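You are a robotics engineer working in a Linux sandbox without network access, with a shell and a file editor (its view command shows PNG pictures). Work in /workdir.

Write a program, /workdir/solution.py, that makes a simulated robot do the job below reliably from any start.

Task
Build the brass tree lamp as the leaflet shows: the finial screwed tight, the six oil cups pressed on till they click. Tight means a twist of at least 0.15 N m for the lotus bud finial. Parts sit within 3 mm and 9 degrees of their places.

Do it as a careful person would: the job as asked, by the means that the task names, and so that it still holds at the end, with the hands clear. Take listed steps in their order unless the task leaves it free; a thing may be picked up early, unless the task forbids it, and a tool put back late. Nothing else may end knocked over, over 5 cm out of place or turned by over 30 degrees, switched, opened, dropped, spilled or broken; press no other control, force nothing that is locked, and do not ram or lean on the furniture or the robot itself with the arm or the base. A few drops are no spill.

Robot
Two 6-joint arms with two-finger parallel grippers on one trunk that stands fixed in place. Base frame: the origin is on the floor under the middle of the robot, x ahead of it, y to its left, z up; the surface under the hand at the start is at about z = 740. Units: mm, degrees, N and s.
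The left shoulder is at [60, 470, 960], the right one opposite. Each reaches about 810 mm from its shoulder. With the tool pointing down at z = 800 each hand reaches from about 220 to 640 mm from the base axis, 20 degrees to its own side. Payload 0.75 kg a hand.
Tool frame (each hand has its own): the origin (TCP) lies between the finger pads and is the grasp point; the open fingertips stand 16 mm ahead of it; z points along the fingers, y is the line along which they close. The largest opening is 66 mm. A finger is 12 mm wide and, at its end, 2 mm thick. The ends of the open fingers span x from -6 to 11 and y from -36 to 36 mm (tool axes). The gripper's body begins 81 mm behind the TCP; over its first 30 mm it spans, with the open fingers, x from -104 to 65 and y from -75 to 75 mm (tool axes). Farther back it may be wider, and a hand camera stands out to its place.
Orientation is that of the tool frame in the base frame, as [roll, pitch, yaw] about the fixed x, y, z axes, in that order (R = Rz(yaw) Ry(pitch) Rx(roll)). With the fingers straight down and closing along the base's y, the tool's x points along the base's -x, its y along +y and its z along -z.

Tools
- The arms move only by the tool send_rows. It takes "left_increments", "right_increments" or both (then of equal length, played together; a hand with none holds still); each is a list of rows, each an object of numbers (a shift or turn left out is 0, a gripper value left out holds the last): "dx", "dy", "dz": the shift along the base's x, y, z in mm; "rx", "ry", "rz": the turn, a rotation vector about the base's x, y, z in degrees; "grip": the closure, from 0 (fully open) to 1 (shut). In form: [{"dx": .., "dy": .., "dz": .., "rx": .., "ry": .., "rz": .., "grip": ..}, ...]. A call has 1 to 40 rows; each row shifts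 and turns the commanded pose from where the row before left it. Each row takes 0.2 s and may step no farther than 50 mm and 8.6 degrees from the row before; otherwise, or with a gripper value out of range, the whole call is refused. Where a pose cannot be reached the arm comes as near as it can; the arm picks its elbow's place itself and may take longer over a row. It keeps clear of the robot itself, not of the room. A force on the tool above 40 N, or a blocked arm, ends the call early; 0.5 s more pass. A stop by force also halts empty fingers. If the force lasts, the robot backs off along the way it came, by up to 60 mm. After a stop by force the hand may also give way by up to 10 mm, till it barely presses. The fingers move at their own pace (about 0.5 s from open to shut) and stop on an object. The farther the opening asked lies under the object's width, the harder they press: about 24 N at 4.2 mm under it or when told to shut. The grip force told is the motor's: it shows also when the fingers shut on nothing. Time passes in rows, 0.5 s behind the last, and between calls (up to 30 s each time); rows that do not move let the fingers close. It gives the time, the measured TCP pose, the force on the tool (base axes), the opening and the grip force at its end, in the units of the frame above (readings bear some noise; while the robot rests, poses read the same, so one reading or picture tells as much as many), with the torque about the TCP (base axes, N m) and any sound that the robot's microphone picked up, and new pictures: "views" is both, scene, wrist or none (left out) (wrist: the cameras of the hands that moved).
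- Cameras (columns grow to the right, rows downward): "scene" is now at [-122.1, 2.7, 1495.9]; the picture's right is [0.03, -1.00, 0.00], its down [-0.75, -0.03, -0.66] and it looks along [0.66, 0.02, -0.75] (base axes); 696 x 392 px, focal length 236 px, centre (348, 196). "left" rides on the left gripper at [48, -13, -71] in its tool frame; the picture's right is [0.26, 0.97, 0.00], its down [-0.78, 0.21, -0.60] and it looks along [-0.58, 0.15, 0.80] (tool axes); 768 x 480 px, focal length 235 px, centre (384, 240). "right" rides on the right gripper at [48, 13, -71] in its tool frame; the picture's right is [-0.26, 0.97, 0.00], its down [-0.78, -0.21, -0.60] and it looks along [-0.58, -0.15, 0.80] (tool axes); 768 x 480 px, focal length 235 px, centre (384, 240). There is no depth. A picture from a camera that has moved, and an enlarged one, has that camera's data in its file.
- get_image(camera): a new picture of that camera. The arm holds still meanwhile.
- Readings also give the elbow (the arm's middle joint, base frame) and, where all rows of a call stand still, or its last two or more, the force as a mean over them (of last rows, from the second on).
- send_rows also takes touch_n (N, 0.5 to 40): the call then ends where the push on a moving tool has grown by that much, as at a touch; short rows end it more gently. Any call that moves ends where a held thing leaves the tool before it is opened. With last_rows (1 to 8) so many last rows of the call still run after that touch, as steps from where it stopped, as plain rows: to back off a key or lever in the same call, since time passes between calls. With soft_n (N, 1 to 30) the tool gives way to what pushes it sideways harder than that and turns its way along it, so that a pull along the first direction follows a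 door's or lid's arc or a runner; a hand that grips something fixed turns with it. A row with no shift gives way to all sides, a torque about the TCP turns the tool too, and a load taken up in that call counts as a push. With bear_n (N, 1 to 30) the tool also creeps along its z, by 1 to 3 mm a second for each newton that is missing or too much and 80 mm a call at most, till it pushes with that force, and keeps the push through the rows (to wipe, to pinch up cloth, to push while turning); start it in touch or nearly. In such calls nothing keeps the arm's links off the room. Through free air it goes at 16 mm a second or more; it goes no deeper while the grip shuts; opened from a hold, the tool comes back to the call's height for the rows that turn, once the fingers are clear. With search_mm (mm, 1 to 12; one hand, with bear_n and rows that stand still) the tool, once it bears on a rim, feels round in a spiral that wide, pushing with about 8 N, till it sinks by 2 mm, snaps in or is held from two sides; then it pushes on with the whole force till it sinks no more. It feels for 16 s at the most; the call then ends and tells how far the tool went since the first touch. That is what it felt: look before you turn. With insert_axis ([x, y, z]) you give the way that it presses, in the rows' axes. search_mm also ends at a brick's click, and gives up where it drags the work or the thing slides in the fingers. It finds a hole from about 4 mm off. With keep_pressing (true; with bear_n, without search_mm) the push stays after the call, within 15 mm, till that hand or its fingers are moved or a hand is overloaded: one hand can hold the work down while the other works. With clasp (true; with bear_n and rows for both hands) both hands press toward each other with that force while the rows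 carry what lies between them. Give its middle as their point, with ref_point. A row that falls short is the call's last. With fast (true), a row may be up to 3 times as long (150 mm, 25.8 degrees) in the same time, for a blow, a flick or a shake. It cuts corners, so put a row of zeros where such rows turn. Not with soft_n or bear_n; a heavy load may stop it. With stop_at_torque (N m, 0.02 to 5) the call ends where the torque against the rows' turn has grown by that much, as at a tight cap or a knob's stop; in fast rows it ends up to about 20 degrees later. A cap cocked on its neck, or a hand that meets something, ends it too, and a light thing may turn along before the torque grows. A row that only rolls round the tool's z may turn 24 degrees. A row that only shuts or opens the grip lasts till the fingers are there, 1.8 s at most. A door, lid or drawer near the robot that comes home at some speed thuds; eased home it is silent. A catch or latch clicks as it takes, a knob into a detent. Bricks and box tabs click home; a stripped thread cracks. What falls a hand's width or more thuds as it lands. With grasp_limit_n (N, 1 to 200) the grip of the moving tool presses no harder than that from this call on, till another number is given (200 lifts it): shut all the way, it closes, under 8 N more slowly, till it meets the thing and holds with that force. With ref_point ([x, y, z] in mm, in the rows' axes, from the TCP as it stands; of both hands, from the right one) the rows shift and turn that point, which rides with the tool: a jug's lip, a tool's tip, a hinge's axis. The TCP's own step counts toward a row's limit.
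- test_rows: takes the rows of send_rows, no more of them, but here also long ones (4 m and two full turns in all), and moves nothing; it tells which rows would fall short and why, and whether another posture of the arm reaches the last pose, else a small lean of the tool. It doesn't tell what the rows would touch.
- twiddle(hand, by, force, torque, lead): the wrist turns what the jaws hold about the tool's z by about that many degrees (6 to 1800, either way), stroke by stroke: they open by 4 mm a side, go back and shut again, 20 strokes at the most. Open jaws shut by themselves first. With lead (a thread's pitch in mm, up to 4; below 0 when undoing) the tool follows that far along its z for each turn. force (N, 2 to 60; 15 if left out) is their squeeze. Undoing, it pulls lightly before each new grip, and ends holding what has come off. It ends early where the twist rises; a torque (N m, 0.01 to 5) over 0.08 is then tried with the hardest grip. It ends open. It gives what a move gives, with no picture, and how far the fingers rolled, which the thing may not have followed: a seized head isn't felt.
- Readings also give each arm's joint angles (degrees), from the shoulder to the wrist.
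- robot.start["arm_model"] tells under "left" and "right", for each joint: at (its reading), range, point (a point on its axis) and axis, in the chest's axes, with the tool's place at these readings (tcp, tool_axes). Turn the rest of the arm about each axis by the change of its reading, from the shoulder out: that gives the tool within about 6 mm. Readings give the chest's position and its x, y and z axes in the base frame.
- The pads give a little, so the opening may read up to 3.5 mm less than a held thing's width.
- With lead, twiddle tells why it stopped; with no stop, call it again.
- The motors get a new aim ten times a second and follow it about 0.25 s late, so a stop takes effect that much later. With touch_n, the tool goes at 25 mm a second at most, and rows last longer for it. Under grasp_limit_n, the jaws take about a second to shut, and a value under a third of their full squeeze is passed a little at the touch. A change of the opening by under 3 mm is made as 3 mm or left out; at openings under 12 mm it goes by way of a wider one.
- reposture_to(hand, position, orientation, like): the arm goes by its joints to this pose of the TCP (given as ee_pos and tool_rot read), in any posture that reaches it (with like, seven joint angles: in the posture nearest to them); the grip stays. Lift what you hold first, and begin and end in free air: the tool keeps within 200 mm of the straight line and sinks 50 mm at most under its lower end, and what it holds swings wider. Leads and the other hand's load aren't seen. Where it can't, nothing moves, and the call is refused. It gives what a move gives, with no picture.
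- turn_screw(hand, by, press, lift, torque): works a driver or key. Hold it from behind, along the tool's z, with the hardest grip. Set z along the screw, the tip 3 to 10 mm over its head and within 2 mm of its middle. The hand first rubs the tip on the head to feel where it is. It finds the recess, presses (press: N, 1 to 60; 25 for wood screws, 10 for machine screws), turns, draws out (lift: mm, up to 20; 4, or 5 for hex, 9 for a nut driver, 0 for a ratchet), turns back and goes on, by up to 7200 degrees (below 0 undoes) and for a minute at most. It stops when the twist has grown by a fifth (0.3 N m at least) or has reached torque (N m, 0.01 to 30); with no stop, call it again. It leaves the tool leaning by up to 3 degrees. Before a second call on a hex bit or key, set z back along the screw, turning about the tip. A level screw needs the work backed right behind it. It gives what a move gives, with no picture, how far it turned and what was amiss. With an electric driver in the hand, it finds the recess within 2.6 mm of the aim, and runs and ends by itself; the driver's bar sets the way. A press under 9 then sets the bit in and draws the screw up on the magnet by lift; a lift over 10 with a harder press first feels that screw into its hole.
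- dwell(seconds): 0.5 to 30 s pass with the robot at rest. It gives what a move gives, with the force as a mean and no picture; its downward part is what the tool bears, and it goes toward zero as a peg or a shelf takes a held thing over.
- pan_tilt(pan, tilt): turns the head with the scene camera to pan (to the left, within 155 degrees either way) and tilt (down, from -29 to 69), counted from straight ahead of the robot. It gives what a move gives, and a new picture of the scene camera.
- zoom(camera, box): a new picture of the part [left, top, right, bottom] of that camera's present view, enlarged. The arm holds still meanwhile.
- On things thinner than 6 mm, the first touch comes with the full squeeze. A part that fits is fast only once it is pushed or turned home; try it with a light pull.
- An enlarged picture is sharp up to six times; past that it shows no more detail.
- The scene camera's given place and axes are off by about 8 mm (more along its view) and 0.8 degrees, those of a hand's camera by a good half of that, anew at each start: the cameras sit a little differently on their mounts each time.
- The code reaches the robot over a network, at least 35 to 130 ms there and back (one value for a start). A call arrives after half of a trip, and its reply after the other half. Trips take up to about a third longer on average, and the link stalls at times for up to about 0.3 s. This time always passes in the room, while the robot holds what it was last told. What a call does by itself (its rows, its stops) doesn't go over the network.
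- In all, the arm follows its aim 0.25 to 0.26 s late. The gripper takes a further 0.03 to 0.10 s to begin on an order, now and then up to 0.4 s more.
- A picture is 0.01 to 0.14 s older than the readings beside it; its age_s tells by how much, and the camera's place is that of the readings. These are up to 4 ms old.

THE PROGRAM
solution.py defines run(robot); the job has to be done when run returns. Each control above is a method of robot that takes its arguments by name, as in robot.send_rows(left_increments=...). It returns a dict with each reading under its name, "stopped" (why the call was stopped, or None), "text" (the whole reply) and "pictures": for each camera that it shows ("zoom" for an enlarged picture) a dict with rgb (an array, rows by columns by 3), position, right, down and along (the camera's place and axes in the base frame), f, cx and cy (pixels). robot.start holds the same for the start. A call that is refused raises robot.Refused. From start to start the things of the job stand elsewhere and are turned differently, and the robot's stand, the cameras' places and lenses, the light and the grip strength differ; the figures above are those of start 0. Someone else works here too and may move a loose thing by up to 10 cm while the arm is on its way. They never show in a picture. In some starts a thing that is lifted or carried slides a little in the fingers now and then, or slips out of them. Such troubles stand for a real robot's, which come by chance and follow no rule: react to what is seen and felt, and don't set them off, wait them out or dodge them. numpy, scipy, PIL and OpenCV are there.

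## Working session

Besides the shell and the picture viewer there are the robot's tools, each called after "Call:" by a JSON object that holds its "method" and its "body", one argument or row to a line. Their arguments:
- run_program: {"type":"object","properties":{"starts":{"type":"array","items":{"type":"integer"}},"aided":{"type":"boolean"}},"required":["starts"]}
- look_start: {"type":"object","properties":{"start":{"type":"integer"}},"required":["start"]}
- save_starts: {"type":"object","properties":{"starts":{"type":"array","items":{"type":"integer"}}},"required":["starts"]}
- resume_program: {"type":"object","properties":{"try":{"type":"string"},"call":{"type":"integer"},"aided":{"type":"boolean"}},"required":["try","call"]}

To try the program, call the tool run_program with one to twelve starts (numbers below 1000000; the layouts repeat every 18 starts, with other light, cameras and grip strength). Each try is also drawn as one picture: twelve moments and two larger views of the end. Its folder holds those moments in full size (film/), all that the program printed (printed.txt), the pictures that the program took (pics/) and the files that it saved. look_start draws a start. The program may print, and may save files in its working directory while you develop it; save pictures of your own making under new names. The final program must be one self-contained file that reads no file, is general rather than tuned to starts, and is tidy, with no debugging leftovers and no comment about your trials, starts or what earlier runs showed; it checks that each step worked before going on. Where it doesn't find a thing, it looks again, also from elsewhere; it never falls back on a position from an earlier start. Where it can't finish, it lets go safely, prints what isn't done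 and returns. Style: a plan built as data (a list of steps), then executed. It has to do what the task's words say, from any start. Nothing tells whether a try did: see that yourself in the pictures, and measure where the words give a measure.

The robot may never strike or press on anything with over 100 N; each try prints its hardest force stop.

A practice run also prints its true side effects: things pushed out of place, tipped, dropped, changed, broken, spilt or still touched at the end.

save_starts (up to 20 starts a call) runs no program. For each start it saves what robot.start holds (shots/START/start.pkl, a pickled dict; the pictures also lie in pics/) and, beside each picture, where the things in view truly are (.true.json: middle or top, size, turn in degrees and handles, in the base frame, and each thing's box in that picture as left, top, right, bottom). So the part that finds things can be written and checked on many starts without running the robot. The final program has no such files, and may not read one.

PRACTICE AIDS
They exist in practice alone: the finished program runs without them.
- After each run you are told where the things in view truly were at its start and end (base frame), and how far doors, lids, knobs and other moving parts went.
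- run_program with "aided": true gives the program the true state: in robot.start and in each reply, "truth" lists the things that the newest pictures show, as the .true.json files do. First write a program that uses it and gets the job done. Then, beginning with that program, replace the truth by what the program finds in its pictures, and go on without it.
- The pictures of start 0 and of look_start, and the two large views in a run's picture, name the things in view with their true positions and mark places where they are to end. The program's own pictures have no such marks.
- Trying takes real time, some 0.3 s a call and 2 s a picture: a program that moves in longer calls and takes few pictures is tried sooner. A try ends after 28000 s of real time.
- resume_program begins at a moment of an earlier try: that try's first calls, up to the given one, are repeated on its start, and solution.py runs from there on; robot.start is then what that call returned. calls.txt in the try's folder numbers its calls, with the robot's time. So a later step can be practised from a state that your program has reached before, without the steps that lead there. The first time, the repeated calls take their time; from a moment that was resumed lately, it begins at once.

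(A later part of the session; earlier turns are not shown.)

```bash
cd /workdir && cat src/l_plan.py
```

```text
# ---------------------------------------------------------------- getting ready

def foreseen(frame, until):
    """The lamp as it will stand when a step of the plan begins."""
    lamp = Lamp(frame)
    lamp.parts += [step.part() for step in PLAN[:PLAN.index(until)] if step.skill in (THREAD, SET_ON_PEG)]
    return lamp


def trouble_with_cups(shop, frame):
    """How awkward the cups will be to press if the lamp stands at a pose."""
    return sum(min(plan_pressing(shop.spaces(lamp.things()), lamp.placed(step.part())).cost, 20)
               for step in PLAN if step.skill is SET_ON_PEG for lamp in [foreseen(frame, step)])


def turn_foot(shop, step):
    """Turns the foot a little by its rod, if a cup's place would else be hard to reach behind the lamp."""
    rig, frame, opening = shop.rig, shop.lamp.frame, GRIPS["rod"].opening
    by = min((0, 12, -12, 22, -22), key=lambda by: trouble_with_cups(shop, spun(frame, by)) + abs(by) / 12)
    if DEBUG: print('  turn',by)
    if by == 0:
        return
    spaces, options = shop.spaces([thing for thing in shop.things() if thing.kind != "rod"]), []
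    for hand, lean, face in product(HANDS, (25, 40, 55, 70), range(0, 360, 90)):
        tools = [spun(frame, face + part) @ hold("rod", lean) for part in np.linspace(0, by, 8)]
        cost = spaces[hand].strain([withdrawn(tools[0]), tools[0], tools[-1], withdrawn(tools[-1])], opening)
        options.append(Option(cost, hand, tools, 0))
    cost, hand, tools, _ = min(options)
    if cost == np.inf:
        raise Trouble("neither hand can turn the foot")
    shop.go(hand, shop.posture(hand, withdrawn(tools[0])))
    shop.sight_lamp(0)
    if length((shop.lamp.frame - frame)[:3, 3]) > 4:
        raise Trouble("the foot is not where it was")
    rig.settle(hand, tools[0])
    if abs(rig.grip(hand, 0) - GRIPS["rod"].width) > 4:
        raise Trouble("the rod is not properly in the fingers")
    rig.move({hand: [shop.posture(hand, tool) for tool in tools]}, touching=True, rest=2)
    rig.grip(hand, opening)
    shop.lamp.frame = spun(frame, by)
    rig.slide(hand, withdrawn(tools[-1]))
    shop.go_home(hand)


def sight_foot(shop, step):
    """The foot's turn is measured anew; the job is tried however far the foot has followed."""
    shop.sight_lamp(30)
    return True


def in_the_way(shop):
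    """The loose parts that could not be taken once the lamp has grown, each with what will then be round it."""
    for thing in shop.loose:
        step = [step for step in PLAN if step.kind == thing.kind and step.skill in (THREAD, SET_ON_PEG)][-1]
        lamp = foreseen(shop.lamp.frame, step)
        later = [other_thing for other_thing in shop.loose if other_thing.kind not in (part.kind for part in lamp.parts)]
        things = lamp.things() + [other_thing for other_thing in later if other_thing is not thing]
        if step.kind != "drip plate" and not table_options(shop.spaces(things), thing, all_grasps(thing.kind)):
            yield thing, lamp


def way_out(shop, thing, lamp):
    others = shop.things(but=thing)
    return relay(shop, others + lamp.things(), thing, thing.shape.rests[1][0] if thing.tilt > 45 else 0,
                 any_options(shop.spaces(others), thing), easy_grasps(thing.kind))


def make_room(shop, step):
    """Moves loose parts out from where the lamp's arms will be over them."""
    for thing, lamp in list(in_the_way(shop)):
        plan = way_out(shop, thing, lamp)
        if DEBUG: print('  room',thing.kind,thing.middle.round(),plan and plan.via.middle.round())
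        if plan:
            take(shop, thing, plan.take)
            put_down(shop, plan.take.hand, [plan.via])
            shop.go_home(plan.take.hand)


def survey_table(shop, step):
    """Whether all that was moved lies where it will be in reach."""
    shop.refresh()
    return not shop.mishap


# ---------------------------------------------------------------- after a mishap

def disengage(shop, hand):
    """Gets a hand out into free air, with its part if it still holds that."""
    rig, tool = shop.rig, shop.rig.tool(hand)
    if shop.loads[hand] and not holds(shop, hand):
        shop.loads[hand] = None
    if shop.loads[hand]:
        place = apply(inverse(shop.lamp.frame), shop.held(hand).frame[:3, 3])
        rise = ROD_TOP + HOVER - place[2] if length(place[:2]) < 15 else 25 if tool[2, 3] < MAT + 260 else 0
        rig.slide(hand, shifted(tool, Z * max(rise, 0)), 6.0, touching=True)
        return
    space = shop.space(hand, shop.things())
    if space.gap(rig.joints(hand), rig.arms[hand].width) < 12:
        width = rig.grip(hand, min(rig.arms[hand].width + 16, OPEN), grasp_limit_n=FULL_GRIP)
        ways = (withdrawn(tool), backed(tool, 45), drawn_back(tool, 45), shifted(tool, Z * 45))
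        rig.slide(hand, min(ways, key=lambda way: space.strain(between(tool, way, 2), width, least=2)), 8.0)


def recover(shop):
    """Frees both hands, leaves what they hold on the mat and takes them home."""
    for _ in range(3):
        try:
            for hand in HANDS:
                disengage(shop, hand)
            for hand in sorted(HANDS, key=lambda hand: bool(shop.loads[hand])):
                if shop.loads[hand]:
                    kind = shop.loads[hand].kind
                    rests = [0] + [SHAPES[kind].rests[1][0]] * (kind in ROLLING)
                    put_down(shop, hand, (place for rest in rests
                                          for place in islice(free_places(shop, kind, rest, shop.things(), [hand]), 150)))
                shop.go_home(hand)
            return
        except Trouble as trouble:
            print("While clearing up:", trouble)


# ---------------------------------------------------------------- the plan

Skill = namedtuple("Skill", "words act check")
TURN_FOOT = Skill("turn the {} within reach", turn_foot, sight_foot)
MAKE_ROOM = Skill("make room round the {}", make_room, survey_table)
THREAD = Skill("put the {} on the rod", thread, is_on_rod)
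TIGHTEN = Skill("screw the {} tight", tighten, is_tight)
SET_ON_PEG = Skill("set a {} on its peg", set_on_peg, is_on_peg)
PRESS_HOME = Skill("press the {} till it clicks", press_home, has_clicked)


class Step(namedtuple("Step", "skill kind place yaw", defaults=((0, 0, 0), 0))):
    """place: of the part's underside in the lamp's frame, whose x points about to the robot's left."""

    def part(self):
        return Thing(self.kind, pose(self.place, turn(Z * self.yaw)))

    def __str__(self):
        return f"{self.skill.words.format(self.kind)} at {self.place}"


CUP_PLACES = ((0, -79.5, 134), (55.5, 0, 176), (-55.5, 0, 176), (0, 79.5, 134), (103.5, 0, 92), (-103.5, 0, 92))
PLAN = [
    Step(TURN_FOOT, "foot"),
    Step(MAKE_ROOM, "foot"),
    Step(THREAD, "drip plate", (0, 0, 32)),
    Step(THREAD, "bead", (0, 0, 50)),
    Step(THREAD, "long arm", (0, 0, 76)),
    Step(THREAD, "bead", (0, 0, 92)),
    Step(THREAD, "middle arm", (0, 0, 118), yaw=90),
    Step(THREAD, "bead", (0, 0, 134)),
    Step(THREAD, "short arm", (0, 0, 160)),
    Step(THREAD, "bead", (0, 0, 176)),
    Step(THREAD, "top bowl", (0, 0, 202)),
    Step(THREAD, "finial", (0, 0, 224)),
    Step(TIGHTEN, "finial", (0, 0, 218)),
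    *(Step(skill, "cup", place) for place in CUP_PLACES for skill in (SET_ON_PEG, PRESS_HOME)),
]
ATTEMPTS = 6


def carry_out(shop, step):
    """Tries a step till its check bears it out; returns whether it did."""
    for _ in range(ATTEMPTS):
        shop.mishap = False
        for action in (step.skill.act, step.skill.check):
            try:
                if action(shop, step):
                    return True
            except Trouble as trouble:
                print(f"Trouble ({step}): {trouble}")
                shop.mishap = True
                recover(shop)
    return False
```

```bash
cd /workdir && cat src/h_planning.py src/i_workshop.py
```

```text
# ---------------------------------------------------------------- planning

FAR = 35.0  # gaps wider than this are not told apart
PLATFORM = block((-300, 205), (-700, 700), (700, 845))
Grip = namedtuple("Grip", "height width opening")  # where a part is held, its width there, the fingers' opening
GRIPS = {"drip plate": Grip(15.5, 23.4, 42), "top bowl": Grip(15, 22.4, 35), "bead": Grip(14, 26.8, 43),
         "cup": Grip(23, 37, 53), "finial": Grip(19, 26.6, 43), "rod": Grip(185, 9, 36),
         **dict.fromkeys(PEG_REACH, Grip(13.5, 24, 42))}
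ROLLING = ("bead", "cup", "finial")
STANDOFF = 55.0  # how far from a part the hand stops to look
SLACK = 3.0  # how far a step that is under way may eat into the margins that its plan kept
HOVER = 14.0  # how far above the rod or a peg a part stops to be lined up


class Option(namedtuple("Option", "cost hand tool above")):
    """A way to take or leave a part; above: how far the tool stays over the usual height."""

    def __lt__(self, other):
        return self.cost < other.cost


class Seat(namedtuple("Seat", "kind frame rise slide")):
    """Where a part goes; it is put on from rise above, and may slide the last way by itself."""

    def frames(self):
        spins = (0, 180) if self.kind in PEG_REACH else range(0, 360, 5 if self.kind == "cup" else 15)
        return [spun(self.frame, spin) for spin in spins]


class Space:
    """What one arm has to keep clear of; slack: how far it may eat into the margins that plans keep."""

    def __init__(self, chain, hand, things, furniture, slack=0.0):
        self.chain, self.hand, self.furniture, self.slack = chain, hand, furniture, slack
        self.points = np.concatenate([thing.points() for thing in things] + [np.zeros((1, 3))])
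        self.high = self.points[self.points[:, 2] > MAT + 40]

    def room(self, body):
        """The gap round a body; the furniture's flat faces count as a little farther off."""
        local = apply(inverse(body.frame), self.points)
        near = local[np.all((local > body.shape.low - FAR) & (local < body.shape.high + FAR), axis=1)]
        return min(body.shape.distances(near).min(initial=FAR), self.furniture.distances(body.points()).min() + 5)

    def gap(self, q, width, load=None):
        """The gap round the forearm, the gripper and its load (a thing in the tool's frame)."""
        elbow, wrist, tool = self.chain.links(q)
        along, offsets = unit(wrist - elbow), self.high - elbow
        offsets -= np.clip(offsets @ along, 0, FOREARM)[:, None] * along
        gap = min(np.linalg.norm(offsets, axis=1).min(initial=99) - LINK_RADIUS,
                  self.room(Thing("gripper", tool, gripper(self.hand, round(width)))))
        return min(gap, self.room(Thing(load.kind, tool @ load.frame))) if load else gap

    def free(self, start, end, width, load, margin):
        """Whether the straight way in joint space keeps a margin, or near its ends as much as they do."""
        reach = np.abs(end - start) @ np.radians([600, 550, 450, 220, 260, 150]) * 0.6 + 1e-6
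        first, last = self.gap(start, width, load), self.gap(end, width, load)
        done, gap = 0.0, first
        while done < reach:
            need = min(margin, first - 2 + 0.1 * done, last - 2 + 0.1 * (reach - done))
            if gap < need:
                return False
            done += max(gap - need, 8) + 4
            gap = self.gap(start + (end - start) * min(done / reach, 1), width, load)
        return True

    def route(self, start, end, width, load=None, margin=22):
        """Corners of a free way between two postures, the end included."""
        if self.free(start, end, width, load, margin):
            return [end]
        random, nodes = np.random.default_rng(0), [start, end]
        for spread in np.repeat([10, 18, 28], 90):
            q = start + (end - start) * np.clip(random.uniform(-0.3, 1.3), 0, 1) + random.normal(0, spread, 6)
            q[1] -= abs(random.normal(0, spread / 2))
            if len(nodes) < 70 and self.chain.spare(q) > 0 and self.gap(q, width, load) > margin + 3:
                nodes.append(q)
        nodes = np.array(nodes)
        costs = np.linalg.norm((nodes[:, None] - nodes) * [1, 1, 1, 0.5, 0.5, 0.4], axis=2) + 8
        checked = set()
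        while True:
            totals, onward = dijkstra(costs, indices=1, return_predecessors=True)
            if np.isinf(totals[0]):
                raise Trouble("no free way for the " + self.hand + " arm")
            way = [0]
            while way[-1] != 1:
                way.append(onward[way[-1]])
            for a, b in zip(way, way[1:]):
                if (a, b) not in checked and not self.free(nodes[a], nodes[b], width, load, margin):
                    costs[a, b] = costs[b, a] = 0
                    break
                checked.add((a, b))
            else:
                return list(nodes[way[1:]])

    def strain(self, tools, width, load=None, least=4.0):
        """How awkward a sequence of tool poses is; infinite where it can't be done."""
        postures = []
        for tool in tools:
            postures.append(self.chain.posture(tool, self.slack))
            if postures[-1] is None:
                return np.inf
        postures, gap = np.array(postures), FAR
        if np.abs(np.diff(postures, axis=0)).max(initial=0) > 50:
            return np.inf
        for q in postures:
            gap = min(gap, self.gap(q, width, load))
            if gap < least - self.slack / 2:
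                return np.inf
        return (11 / gap) ** 1.5 + (15 / postures[:, 4].min()) ** 2 + (25 / postures[:, 2].min()) ** 2 \
            + (np.abs(postures[:, [3, 5]]).max() / 150) ** 2 + max(3 - min(map(self.chain.spare, postures)), 0) / 4


def hold(kind, lean):
    """The tool's pose in the frame of a part that it holds at a lean from the part's axis."""
    axes = tool_axes(0, lean)
    return pose(Z * GRIPS[kind].height - axes @ PAD, axes)


@lru_cache(maxsize=None)
def leans(kind):
    """The leans at which the open gripper fits round a part."""
    fingers = gripper("left", GRIPS[kind].opening)
    fitting = [lean for lean in range(-40, 141, 5) if fingers.distances(
        apply(inverse(hold(kind, lean)), SHAPES[kind].points)).min() > (0.5 if SHAPES[kind].dish else 5)]
    return [lean for lean in fitting if lean % 10 == 0 or lean + 5 not in fitting or lean - 5 not in fitting]


def all_grasps(kind):
    return [(hand, lean) for hand in HANDS for lean in leans(kind)]


def easy_grasps(kind):
    """The grasps with which an upright part can go almost anywhere, with their costs."""
    return {(hand, lean): Option(abs(lean) / 30, hand, None, 0) for hand, lean in all_grasps(kind) if 30 <= lean <= 60}


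def alike(thing):
    """The poses of a part that look the same as its own."""
    frames = [thing.frame]
    if thing.kind == "bead" and thing.tilt > 45:
        frames.append(turned(thing.frame, thing.frame[:3, 0] * 180, thing.middle))
    for frame in frames:
        if thing.kind in PEG_REACH:
            spins = (0, 180)
        else:
            spins = bearing(frame[2, :3]) + np.array([0, 180]) if thing.tilt % 155 > 25 else np.arange(0, 360, 15)
        for spin in spins:
            yield spun(frame, spin)


def grasps(thing, lean, swivels):
    """The tool poses that hold a part at a lean with the fingers closing about level, swivelled about the vertical."""
    return [turned(frame @ hold(thing.kind, lean), Z * swivel, apply(frame, Z * GRIPS[thing.kind].height))
            for frame in alike(thing) for swivel in swivels]


def backed(tool, distance):
    """A tool pose some way back along the way in, which runs between the fingers and the vertical."""
    return shifted(tool, unit(1.2 * Z - tool[:3, 2]) * distance)


def withdrawn(tool):
    """A tool pose from which the open fingers are clear of what they held on the lamp."""
    return shifted(tool, -45 * unit(tool[:3, 2] * [1, 1, 0.4]))


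def table_options(spaces, thing, allowed, heights=(0, 3.5, 6.5), swivels=(0,)):
    """For each hand and lean, the least awkward way to take a part up from the table."""
    options = {}
    for raised in heights:
        for hand, lean in allowed:
            for tool in grasps(thing, lean, swivels):
                tool = shifted(tool, Z * raised)
                cost = raised / 2 + spaces[hand].strain([backed(tool, far) for far in (0, 18, STANDOFF)],
                                                        GRIPS[thing.kind].opening, least=4 if raised else 6)
                if cost < options.get((hand, lean), (np.inf,))[0]:
                    options[hand, lean] = Option(cost, hand, tool, raised)
        if len(options) >= 3:
            break
    return options


def any_options(spaces, thing):
    """Ways to take a part up at all: if need be askew, so that the pads turn it, or by the corners of its hub."""
    for swivel in (0, 15, 25) + (45,) * (thing.kind in PEG_REACH):
        options = table_options(spaces, thing, all_grasps(thing.kind), swivels={swivel, -swivel})
        if options:
            break
    return options


def leave_option(space, load, place):
    """The least awkward way to put a load (a thing in the tool's frame) down at a place."""
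    return min(Option(space.strain([backed(tool, far) for far in (0, 18, STANDOFF)], GRIPS[load.kind].opening),
                      space.hand, tool, 0) for tool in (frame @ inverse(load.frame) for frame in alike(place)))


def seat_option(space, seat, tool):
    """How awkward it is to bring a part down to its seat with the tool ending at a pose, or at the lowest
    height above that where there is room; from there the part has to slide down the rod by itself."""
    opening, best = GRIPS[seat.kind].opening, Option(np.inf, space.hand, tool, 0)
    cost = space.strain([shifted(tool, Z * (seat.rise + HOVER))], opening)
    for height in np.linspace(seat.rise, 0, int(seat.rise / 16) + 2):
        here = shifted(tool, Z * height)
        cost = max(cost, space.strain([here], opening)) if cost < np.inf else cost
        if cost == np.inf:
            break
        if height <= seat.slide and cost + height / 25 < best.cost \
                and space.strain([here, withdrawn(here)], opening) < np.inf:
            best = Option(cost + height / 25, space.hand, tool, height)
    return best


def seat_options(spaces, seat, allowed):
    """For each hand and lean, the least awkward way to seat a part."""
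    options = {}
    for hand, lean in allowed:
        best = min(seat_option(spaces[hand], seat, frame @ hold(seat.kind, lean)) for frame in seat.frames())
        if best.cost < np.inf:
            options[hand, lean] = best
    return options


# ---------------------------------------------------------------- what is where

STOCK = Counter({"drip plate": 1, "long arm": 1, "middle arm": 1, "short arm": 1, "top bowl": 1,
                 "cup": 6, "bead": 4, "finial": 1})
PARK = (280, 480, 1080, 0, 0)  # poses of the left tool as x, y, z, azimuth, lean; the right one mirrors them
CALIBRATION_POSES = (
    (240, 450, 900, 50, -20), (460, 400, 870, 20, 55), (540, 190, 1040, 45, 45), (430, 180, 1050, 30, -16),
    (400, 180, 1030, -50, 10), (380, 400, 1030, -50, 10), (540, 440, 870, -120, -20), (570, 380, 870, -100, 55),
    (590, 350, 870, -45, 55), (380, 360, 900, -20, 10), (290, 470, 900, -60, 45))
LOOKOUTS = ((520, 300, 1020, -60, -15), (380, 400, 1020, -30, -15), (330, 180, 1060, -50, -20))


def mirrored(hand, x, y, z, azimuth, lean):
    return pose([x, y * SIDE[hand], z], tool_axes(azimuth * SIDE[hand], lean))


def other(hand):
    return HANDS[1 - HANDS.index(hand)]


class Lamp:
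    """The foot, whose x runs square to a face of the rod, and the parts on it, in the foot's frame."""

    def __init__(self, frame):
        self.frame, self.parts, self.tight = frame, [Thing("foot", np.eye(4))], False

    def placed(self, part):
        return Thing(part.kind, self.frame @ part.frame, part.shape)

    def things(self):
        return [self.placed(part) for part in self.parts + [Thing("rod", np.eye(4), ROD)]]

    def part(self, kind):
        return next(part for part in self.parts if part.kind == kind)

    def arms(self):
        return [part for part in self.parts if part.kind in PEG_REACH]

    def peg(self, place):
        """The peg that is nearest to a place."""
        ends = [apply(arm.frame, [side * PEG_REACH[arm.kind], 0, 16]) for arm in self.arms() for side in (1, -1)]
        return Thing("peg", pose(min(ends, key=lambda end: length(end - place))))

    def swing(self, arm, seen):
        """Takes note of how an arm is seen to stand within its play on the rod."""
        arm.frame = pose(arm.frame[:3, 3], turn(Z * (bearing(seen.frame[:3, 0]) - bearing(self.frame[:3, 0]))))
        for cup in self.parts:
            if cup.kind == "cup":
                cup.frame = self.peg(cup.frame[:3, 3]).frame

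    def column(self):
        """The foot and the round parts on the rod, as one thing."""
        parts = [part for part in self.parts if part.kind in ("foot", "drip plate", "bead", "finial")]
        return Thing("lamp", self.frame, Shape([apply(part.frame, piece) for part in parts
                                                for piece in part.shape.face.pieces], rough=0.3))

    def branches(self):
        return [thing for thing in self.things() if thing.kind in ("top bowl", "cup", *PEG_REACH)]

    @property
    def bare_from(self):
        return max(part.corners()[:, 2].max() for part in self.parts if part.kind != "cup")


class Workshop:
    """The robot with what it knows of the table, the lamp and what its hands hold."""

    def __init__(self, robot):
        self.rig = Rig(robot)
        self.mat = self.lamp = self.furniture = None
        self.mishap = False
        self.leaflet, self.loose, self.loads, self.homes = [], [], dict.fromkeys(HANDS), {}

    def things(self, but=None):
        return [thing for thing in self.loose + (self.lamp.things() if self.lamp else []) if thing is not but]

    def held(self, hand):
        load = self.loads[hand]
        return Thing(load.kind, self.rig.tool(hand) @ load.frame)

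    def missing(self):
        present = self.loose + self.lamp.parts + [load for load in self.loads.values() if load]
        return STOCK - Counter(thing.kind for thing in present)

    # ---- moving about

    def space(self, hand, things, other_at=None, slack=SLACK):
        bodies = self.rig.bodies(other(hand), other_at)
        return Space(self.rig.arms[hand].chain, hand, things + bodies, self.furniture, slack)

    def spaces(self, things, slack=0.0):
        """What each arm has to keep clear of while the other one is at its home."""
        return {hand: self.space(hand, things, self.homes[other(hand)], slack) for hand in HANDS}

    def path(self, hand, q):
        load = self.loads[hand]
        corners = self.space(hand, self.things()).route(self.rig.joints(hand), q, self.rig.arms[hand].width, load)
        return self.rig.sweep(hand, corners, 0.8 if load else 1.1)

    def posture(self, hand, tool):
        q = self.rig.arms[hand].chain.posture(tool, 6.0)
        if q is None:
            raise Trouble("a pose is out of reach")
        return q

    def go(self, hand, q):
        if np.abs(q - self.rig.joints(hand)).max() > 2.5:
            self.rig.move({hand: self.path(hand, q)})

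    def park(self):
        for hand in sorted(HANDS, key=lambda hand: -SIDE[hand] * self.rig.tool(hand)[1, 3]):
            self.go(hand, self.posture(hand, mirrored(hand, *PARK)))

    def choose_homes(self):
        """Each hand's home is where its camera looks down on the lamp from that arm's side."""
        for hand in HANDS:
            chain, centre = self.rig.arms[hand].chain, self.lamp.frame[:3, 3]
            space, options = Space(chain, hand, self.things(), self.furniture), []
            for swing in range(0, 61, 15):
                azimuth = bearing(centre - chain.shoulder) - SIDE[hand] * swing
                for lean in (25, 35, 45):
                    tool = pose(centre - 270 * heading(azimuth) + Z * 290, tool_axes(azimuth, lean))
                    cost = space.strain([tool], OPEN, least=30) + abs(wrap(azimuth + 70 * SIDE[hand])) / 40
                    options.append(Option(cost + abs(lean - 40) / 30, hand, tool, 0))
            self.homes[hand] = self.posture(hand, min(options).tool)

    def go_home(self, hand):
        self.go(hand, self.homes[hand])
        if not self.loads[hand] and self.rig.arms[hand].width < OPEN - 4:
            self.rig.grip(hand, OPEN)

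    def go_homes(self):
        for hand in HANDS:
            self.go_home(hand)

    # ---- looking

    def tiles(self):
        """Enlarged pictures of the scene camera that cover the table."""
        return [self.rig.zoom("scene", np.array([[x, y, MAT]]), 150) for x in (650, 370) for y in (430, 0, -430)]

    def close_ups(self, points, margin, cameras=HANDS + ("scene",)):
        """Enlarged pictures of some points from the cameras that can see them."""
        views = []
        for camera in cameras:
            lens = self.rig.lens(camera)
            if not all(lens.hides(point) for point in points):
                views.append(self.rig.zoom(camera, points, margin))
        return [view for view in views if view]

    def blind(self):
        return [Thing("leaflet", np.eye(4), Shape([piece], spacing=15.0)) for piece in self.leaflet]

    def find_lamp(self, tiles, helpers):
        self.mat = Mat(tiles)
        self.leaflet = find_leaflet(tiles, self.mat)
        self.furniture = Shape([block((0, 1200), (-900, 900), (600, TABLE)), PLATFORM, self.mat.piece] + self.leaflet)
        feet = survey(tiles, helpers, [], Counter(["foot"]), self.mat, self.blind())
        if not feet:
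            raise Trouble("the lamp's foot is not to be seen")
        self.lamp = Lamp(pose(feet[0].frame[:3, 3], turn(Z * 90)))

    def set_up(self):
        """Calibrates the arms and cameras on the table, and finds everything on it."""
        rig = self.rig
        rig.move({hand: rig.sweep(hand, [rig.joints(hand) - [0, 9, 0, 0, 0, 0],
                                         self.posture(hand, mirrored(hand, *PARK))]) for hand in HANDS})
        rig.turn_head(0, 50)
        tiles, views = self.tiles(), []
        self.find_lamp(tiles, [])
        for numbers in CALIBRATION_POSES + (PARK,):
            postures = {hand: self.posture(hand, mirrored(hand, *numbers)) for hand in HANDS}
            paths = {hand: self.path(hand, q) for hand, q in postures.items()
                     if self.space(hand, self.things()).gap(q, OPEN) > 25}
            if paths:
                reply = rig.play(paths, rest=2, views="wrist")
                views += [rig.view(hand, reply["pictures"][hand]) for hand in paths]
        agreeing = rig.calibration.fit(tiles, views)
        if min(agreeing.values()) < 5:
            raise Trouble("the cameras can't be brought to agree")
        self.find_lamp(tiles, views)
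        self.loose = survey(tiles, views, self.things(), STOCK, self.mat, self.blind())
        self.choose_homes()
        rig.move({hand: self.path(hand, self.homes[hand]) for hand in HANDS})
        self.sight_lamp(45)

    def refresh(self):
        """Forgets the loose parts that are seen to be gone, and looks for all that are missing."""
        tiles = self.tiles()
        for thing in list(self.loose):
            for tile in sharpest(tiles, thing.middle, 1):
                seen, brass, _ = brass_areas(thing, tile, sight(tile, thing, self.things(but=thing)))
                if seen > 250 and brass < 0.5 * seen:
                    self.loose.remove(thing)
        self.loose += survey(tiles, [], self.things(), self.missing(), self.mat, self.blind())

    def look_for(self, kind):
        """Makes sure that a part of a kind is known: looks from the head, and if need be from other places."""
        def known():
            return any(thing.kind == kind for thing in self.loose)

        self.refresh()
        if known():
            return
        self.park()
        self.refresh()
        for numbers, hand in product(LOOKOUTS, HANDS):
            q = self.posture(hand, mirrored(hand, *numbers))
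            if not known() and self.space(hand, self.things()).gap(q, OPEN) > 25:
                self.go(hand, q)
                self.loose += survey([self.rig.look(hand)], self.tiles(), self.things(), self.missing(), self.mat,
                                     self.blind())
                self.park()
        self.go_homes()
        if not known():
            raise Trouble(f"no {kind} is to be seen")

    def fit_lamp(self, views, leeway=0, more=(), reaches=(5, 3, 2, 1.2)):
        """Fits the lamp, and more things along with it; leeway: by how much the rod may have turned."""
        lamp, others = self.lamp, self.loose + self.lamp.branches()
        yaw, marks = sight_rod(lamp.frame, lamp.bare_from, views, lamp.branches() + [thing for thing, _ in more],
                               bearing(lamp.frame[:3, 0]) + np.arange(-leeway, leeway + 0.1, 0.5))
        fit = Fit([(lamp.column(), doubt([3, 3, 1], [0.01] * 3))] + list(more), views,
                  others + [Thing("rod", lamp.frame, Shape(ROD.pieces[:1]))] * int(lamp.bare_from < 100), reaches, marks)
        if fit.found[0] < 0.35 * fit.sought[0]:
            raise Trouble("the lamp is not where it was")
        lamp.frame = pose(fit.things[0].frame[:3, 3], lamp.frame[:3, :3] if yaw is None else turn(Z * yaw))
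        if DEBUG: print('   lamp',lamp.frame[:3,3],bearing(lamp.frame[:3,0]),[v.camera for v in views],[v.camera for v in marks],fit.found.round(),fit.sought,fit.values.round(1))
        return fit

    def fit_arms(self, views):
        lamp = self.lamp
        others = self.loose + [lamp.placed(part) for part in lamp.parts if part.kind not in PEG_REACH]
        fit = Fit([(lamp.placed(arm), doubt([1, 1, 1], [0.4, 0.4, 4])) for arm in lamp.arms()], views, others,
                  (6, 4, 2.5, 1.5))
        if DEBUG: print('   arms',[round(bearing(t.frame[:3,0]),1) for t in fit.things],fit.found.round(),fit.sought,fit.values.round(1))
        for arm, seen in zip(lamp.arms(), fit.things):
            lamp.swing(arm, seen)

    def sight_lamp(self, leeway):
        lamp = self.lamp
        views = self.close_ups(apply(lamp.frame, [Z * 10, Z * ROD_TOP]), 45)
        if lamp.arms():
            points = np.concatenate([arm.points() for arm in lamp.arms()])
            by = best_turn(lamp.frame, points[np.hypot(*points.T[:2]) > 40], views, self.loose + [lamp.column()])
            lamp.frame = spun(lamp.frame, by if abs(by) > 3 else 0)
        self.fit_lamp(views, leeway, reaches=(8, 5, 3, 2, 1.2))
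        if lamp.arms():
            self.fit_arms(views)
        return views

    def check_lamp(self):
        """Measures the lamp anew, searching the table for it if it has moved; returns the pictures of it."""
        try:
            return self.sight_lamp(8)
        except Trouble:
            tiles = self.tiles()
            evidence = brass_from_above(tiles, self.blind())
            for _ in range(3):
                column = self.lamp.column()
                middle = best_match(column, tiles[0], evidence, TABLE_AREA[0])[1]
                self.lamp.frame = shifted(self.lamp.frame, middle - column.middle)
            self.sight_lamp(0 if self.lamp.arms() else 45)
            return self.sight_lamp(8)
```

```bash
cd /workdir && cat src/j_skills.py
```

```text
# ---------------------------------------------------------------- taking parts up and putting them down

class Fetch(namedtuple("Fetch", "cost thing take via")):
    """How a part is taken; via: where it is put down to be taken anew, or None."""

    def __lt__(self, other):
        return self.cost < other.cost


def following(tool, old, new):
    """A tool pose, moved along with a part; a round part's spin doesn't count."""
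    rotation = turn_between(old.frame, new.frame) if old.kind in PEG_REACH \
        else np.degrees(np.cross(old.frame[:3, 2], new.frame[:3, 2]))
    return shifted(turned(tool, rotation, old.middle), new.middle - old.middle)


def look_closely(shop, thing):
    """Refines where a loose part lies; if it isn't there as believed, takes note of what is seen instead."""
    others = shop.things(but=thing)
    views = shop.close_ups(thing.middle[None], thing.shape.radius + 14)
    if DEBUG: [snap(shop.rig,f'{shop.rig.robot._n}_{v.camera}',v,things=[(thing.kind,thing.frame)]) for v in views]
    fit = rest_fit(thing, views, others, shop.mat)
    if DEBUG: print('   closely',thing.kind,[v.camera for v in views],fit.thing.middle.round(1),(fit.thing.middle-thing.middle).round(1),round(fit.thing.tilt,1),round(fit.support,2),fit.sought,round(fit.merit))
    if fit.support < 0.4:
        shop.loose.remove(thing)
        raise Trouble(f"the {thing.kind} is not where it was")
    thing.frame = fit.thing.frame


def squared_up(load):
    """A part's pose in the tool's frame, once the pads have centred it between them."""
    axis = load.frame[:3, 2]
    frame = turned(load.frame, np.degrees(np.cross(axis, axis * [1, 0, 1])), load.middle)
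    if load.kind in PEG_REACH and abs(frame[1, 0]) < 0.55:
        frame = turned(frame, np.degrees(np.cross(frame[:3, 0], frame[:3, 0] * [1, 0, 1])), load.middle)
    return Thing(load.kind, shifted(frame, -Y * apply(frame, Z * GRIPS[load.kind].height)[1]))


def holds(shop, hand):
    load = shop.loads[hand]
    by_corners = load.kind in PEG_REACH and abs(load.frame[1, 0]) > 0.55
    return -5 < shop.rig.arms[hand].width - GRIPS[load.kind].width < (12 if by_corners else 3)


def check_grip(shop, hand):
    if not holds(shop, hand):
        raise Trouble(f"the {shop.loads[hand].kind} is not properly in the fingers")


def take(shop, thing, option):
    rig, hand, tool, believed = shop.rig, option.hand, option.tool, Thing(thing.kind, thing.frame)
    shop.go_home(other(hand))
    shop.go(hand, shop.posture(hand, backed(tool, STANDOFF)))
    rig.grip(hand, GRIPS[thing.kind].opening)
    for far in (STANDOFF, 18):
        rig.settle(hand, backed(tool, far), 3.0)
        look_closely(shop, thing)
        tool = following(option.tool, believed, thing)
    rig.settle(hand, backed(tool, 7), 1.5)
    rig.settle(hand, tool, 1.0)
    shop.loose.remove(thing)
    shop.loads[hand] = squared_up(Thing(thing.kind, inverse(rig.tool(hand)) @ thing.frame))
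    rig.grip(hand, 0)
    if DEBUG: print('   gripped',rig.arms[hand].width,(inverse(rig.tool(hand)) @ thing.frame-shop.loads[hand].frame)[:3,3])
    check_grip(shop, hand)
    rig.slide(hand, shifted(tool, Z * 20), 6.0, rest=0)
    rig.slide(hand, shifted(backed(tool, STANDOFF), Z * 10))
    check_grip(shop, hand)


def free_places(shop, kind, rest, others, hands):
    """Poses in which a part can be left on the mat; those with room round them and in easy reach come first."""
    mat, shape = shop.mat, SHAPES[kind]
    taken = KDTree(np.concatenate([thing.points() for thing in others + shop.blind()])[:, :2])
    yaws = range(0, 180, 20) if kind in PEG_REACH else range(0, 360, 30) if rest else [0]
    spots = table_points(15.0, MAT).reshape(-1, 3)
    spots = spots[(mat.inset(spots) > 20) & (taken.query(spots[:, :2])[0] > 35)]
    reach = np.max([np.linalg.norm((spots - shop.rig.arms[hand].chain.shoulder)[:, :2], axis=1) for hand in hands], axis=0)
    places, overhang = [], 0.7 * PEG_REACH.get(kind, 10)
    for yaw in yaws:
        axes = turn(Z * yaw) @ turn(Y * rest)
        flat = ((shape.corners - shape.middle) @ axes.T)[:, :2]
        outlines = spots[:, None, :2] + flat[np.unique((flat / 8).round(), axis=0, return_index=True)[1]]
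        room = np.minimum(taken.query(outlines)[0].min(axis=1), 3 * (mat.inset(outlines).min(axis=1) + overhang))
        merit = np.minimum(room, 60) - np.maximum(np.abs(reach - 480) - 60, 0) / 4
        places += [(worth, yaw, spot, axes) for worth, gap, spot in zip(merit, room, spots) if gap > 14]
    given = []
    for _, yaw, spot, axes in sorted(places, key=lambda place: -place[0]):
        if all(yaw != other_yaw or length(spot - other_spot) > (50 if len(yaws) > 1 else 25) for other_yaw, other_spot in given):
            given.append((yaw, spot))
            yield Thing(kind, mat.lay(shape, spot, axes))


def best_few(options):
    """Keys of each hand's least awkward options, at leans that differ."""
    keys = []
    for hand, lean in sorted(options, key=options.get):
        others = [other_lean for other_hand, other_lean in keys if other_hand == hand]
        if len(others) < 4 and all(abs(lean - other_lean) >= 15 for other_lean in others):
            keys.append((hand, lean))
    return keys


def relay(shop, others, thing, rest, takes, goals):
    """A way to put a part down among others so that it can be taken up again with one of the goals' grasps."""
    spaces = shop.spaces(others)
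    takes = {(hand, lean): option for (hand, lean), option in takes.items() if abs(abs(lean) - rest) < 65}
    firsts, seconds, found = best_few(takes), best_few(goals), []
    hands = {hand for hand, _ in firsts[:1] + seconds[:1]}
    places = free_places(shop, thing.kind, rest, others, hands) if firsts and seconds else []
    loads = {key: squared_up(Thing(thing.kind, inverse(takes[key].tool) @ thing.frame)) for key in firsts}
    for place in islice(places, 250):
        gets = table_options(spaces, place, seconds, [0])
        if gets:
            onward = min(gets[key].cost + goals[key].cost for key in gets)
            best = min(Fetch(takes[key].cost + leave_option(spaces[key[0]], loads[key], place).cost + onward,
                             thing, takes[key], place) for key in firsts)
            found += [best] * int(best.cost < np.inf)
        if len(found) == 5:
            break
    return min(found, default=None)


def choose(shop, seat):
    """Which loose part of the seat's kind to take, how, and where to put it down if it has to be taken anew."""
    seats = seat_options(shop.spaces(shop.lamp.things()), seat, all_grasps(seat.kind))
    candidates = sorted((thing for thing in shop.loose if thing.kind == seat.kind),
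                        key=lambda thing: length(thing.middle - seat.frame[:3, 3]))
    for thing in candidates:
        takes = table_options(shop.spaces(shop.things(but=thing)), thing, seats)
        if DEBUG: print('  choose',thing.kind,thing.middle.round(),{k[0][0]+str(k[1]):(round(takes[k].cost,1),round(seats[k].cost,1),round(seats[k].above)) for k in takes})
        if takes:
            return min(Fetch(takes[key].cost + 1.5 * seats[key].cost, thing, takes[key], None) for key in takes)
    for thing in candidates:
        others, lying = shop.things(but=thing), thing.shape.rests[1][0]
        takes = any_options(shop.spaces(others), thing)
        for rest, goals in [(0, seats)] + [(lying, seats), (lying, easy_grasps(thing.kind))] * (thing.tilt > 45):
            plan = relay(shop, others, thing, rest, takes, goals)
            if plan:
                if DEBUG: print('  relay',thing.kind,thing.middle.round(),plan.take.hand,round(plan.cost,1),plan.via.middle.round(),round(plan.via.tilt),round(bearing(plan.via.frame[:3,0])))
                return plan
    raise Trouble(f"no {seat.kind} can be brought to its place")


def put_down(shop, hand, places):
    """Leaves the held part at the first of some places that the hand can get to."""
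    rig, load = shop.rig, shop.loads[hand]
    space = shop.space(hand, shop.things())
    for place in places:
        option = leave_option(space, load, place)
        if option.cost < np.inf:
            break
    else:
        raise Trouble(f"there is no place to put the {load.kind} down")
    shop.go(hand, shop.posture(hand, shifted(backed(option.tool, STANDOFF), Z * 5)))
    rig.slide(hand, shifted(option.tool, Z * 20))
    rig.settle(hand, shifted(option.tool, Z * 6), 2.0)
    check_grip(shop, hand)
    rig.slide(hand, shifted(option.tool, -Z), 3.0, touching=True, rest=2)
    shop.loose.append(Thing(load.kind, shop.mat.lay(load.shape, shop.held(hand).middle, place.frame[:3, :3])))
    shop.loads[hand] = None
    rig.grip(hand, GRIPS[load.kind].opening)
    rig.slide(hand, backed(option.tool, STANDOFF))


def fetch(shop, seat):
    """Returns the hand that holds a part for the seat, after as many changes of grasp as that takes."""
    for _ in range(4):
        shop.look_for(seat.kind)
        plan = choose(shop, seat)
        take(shop, plan.thing, plan.take)
        if not plan.via:
            return plan.take.hand
        put_down(shop, plan.take.hand, [plan.via])
        shop.go_home(plan.take.hand)
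    raise Trouble(f"no grasp of the {seat.kind} suits its place")
```

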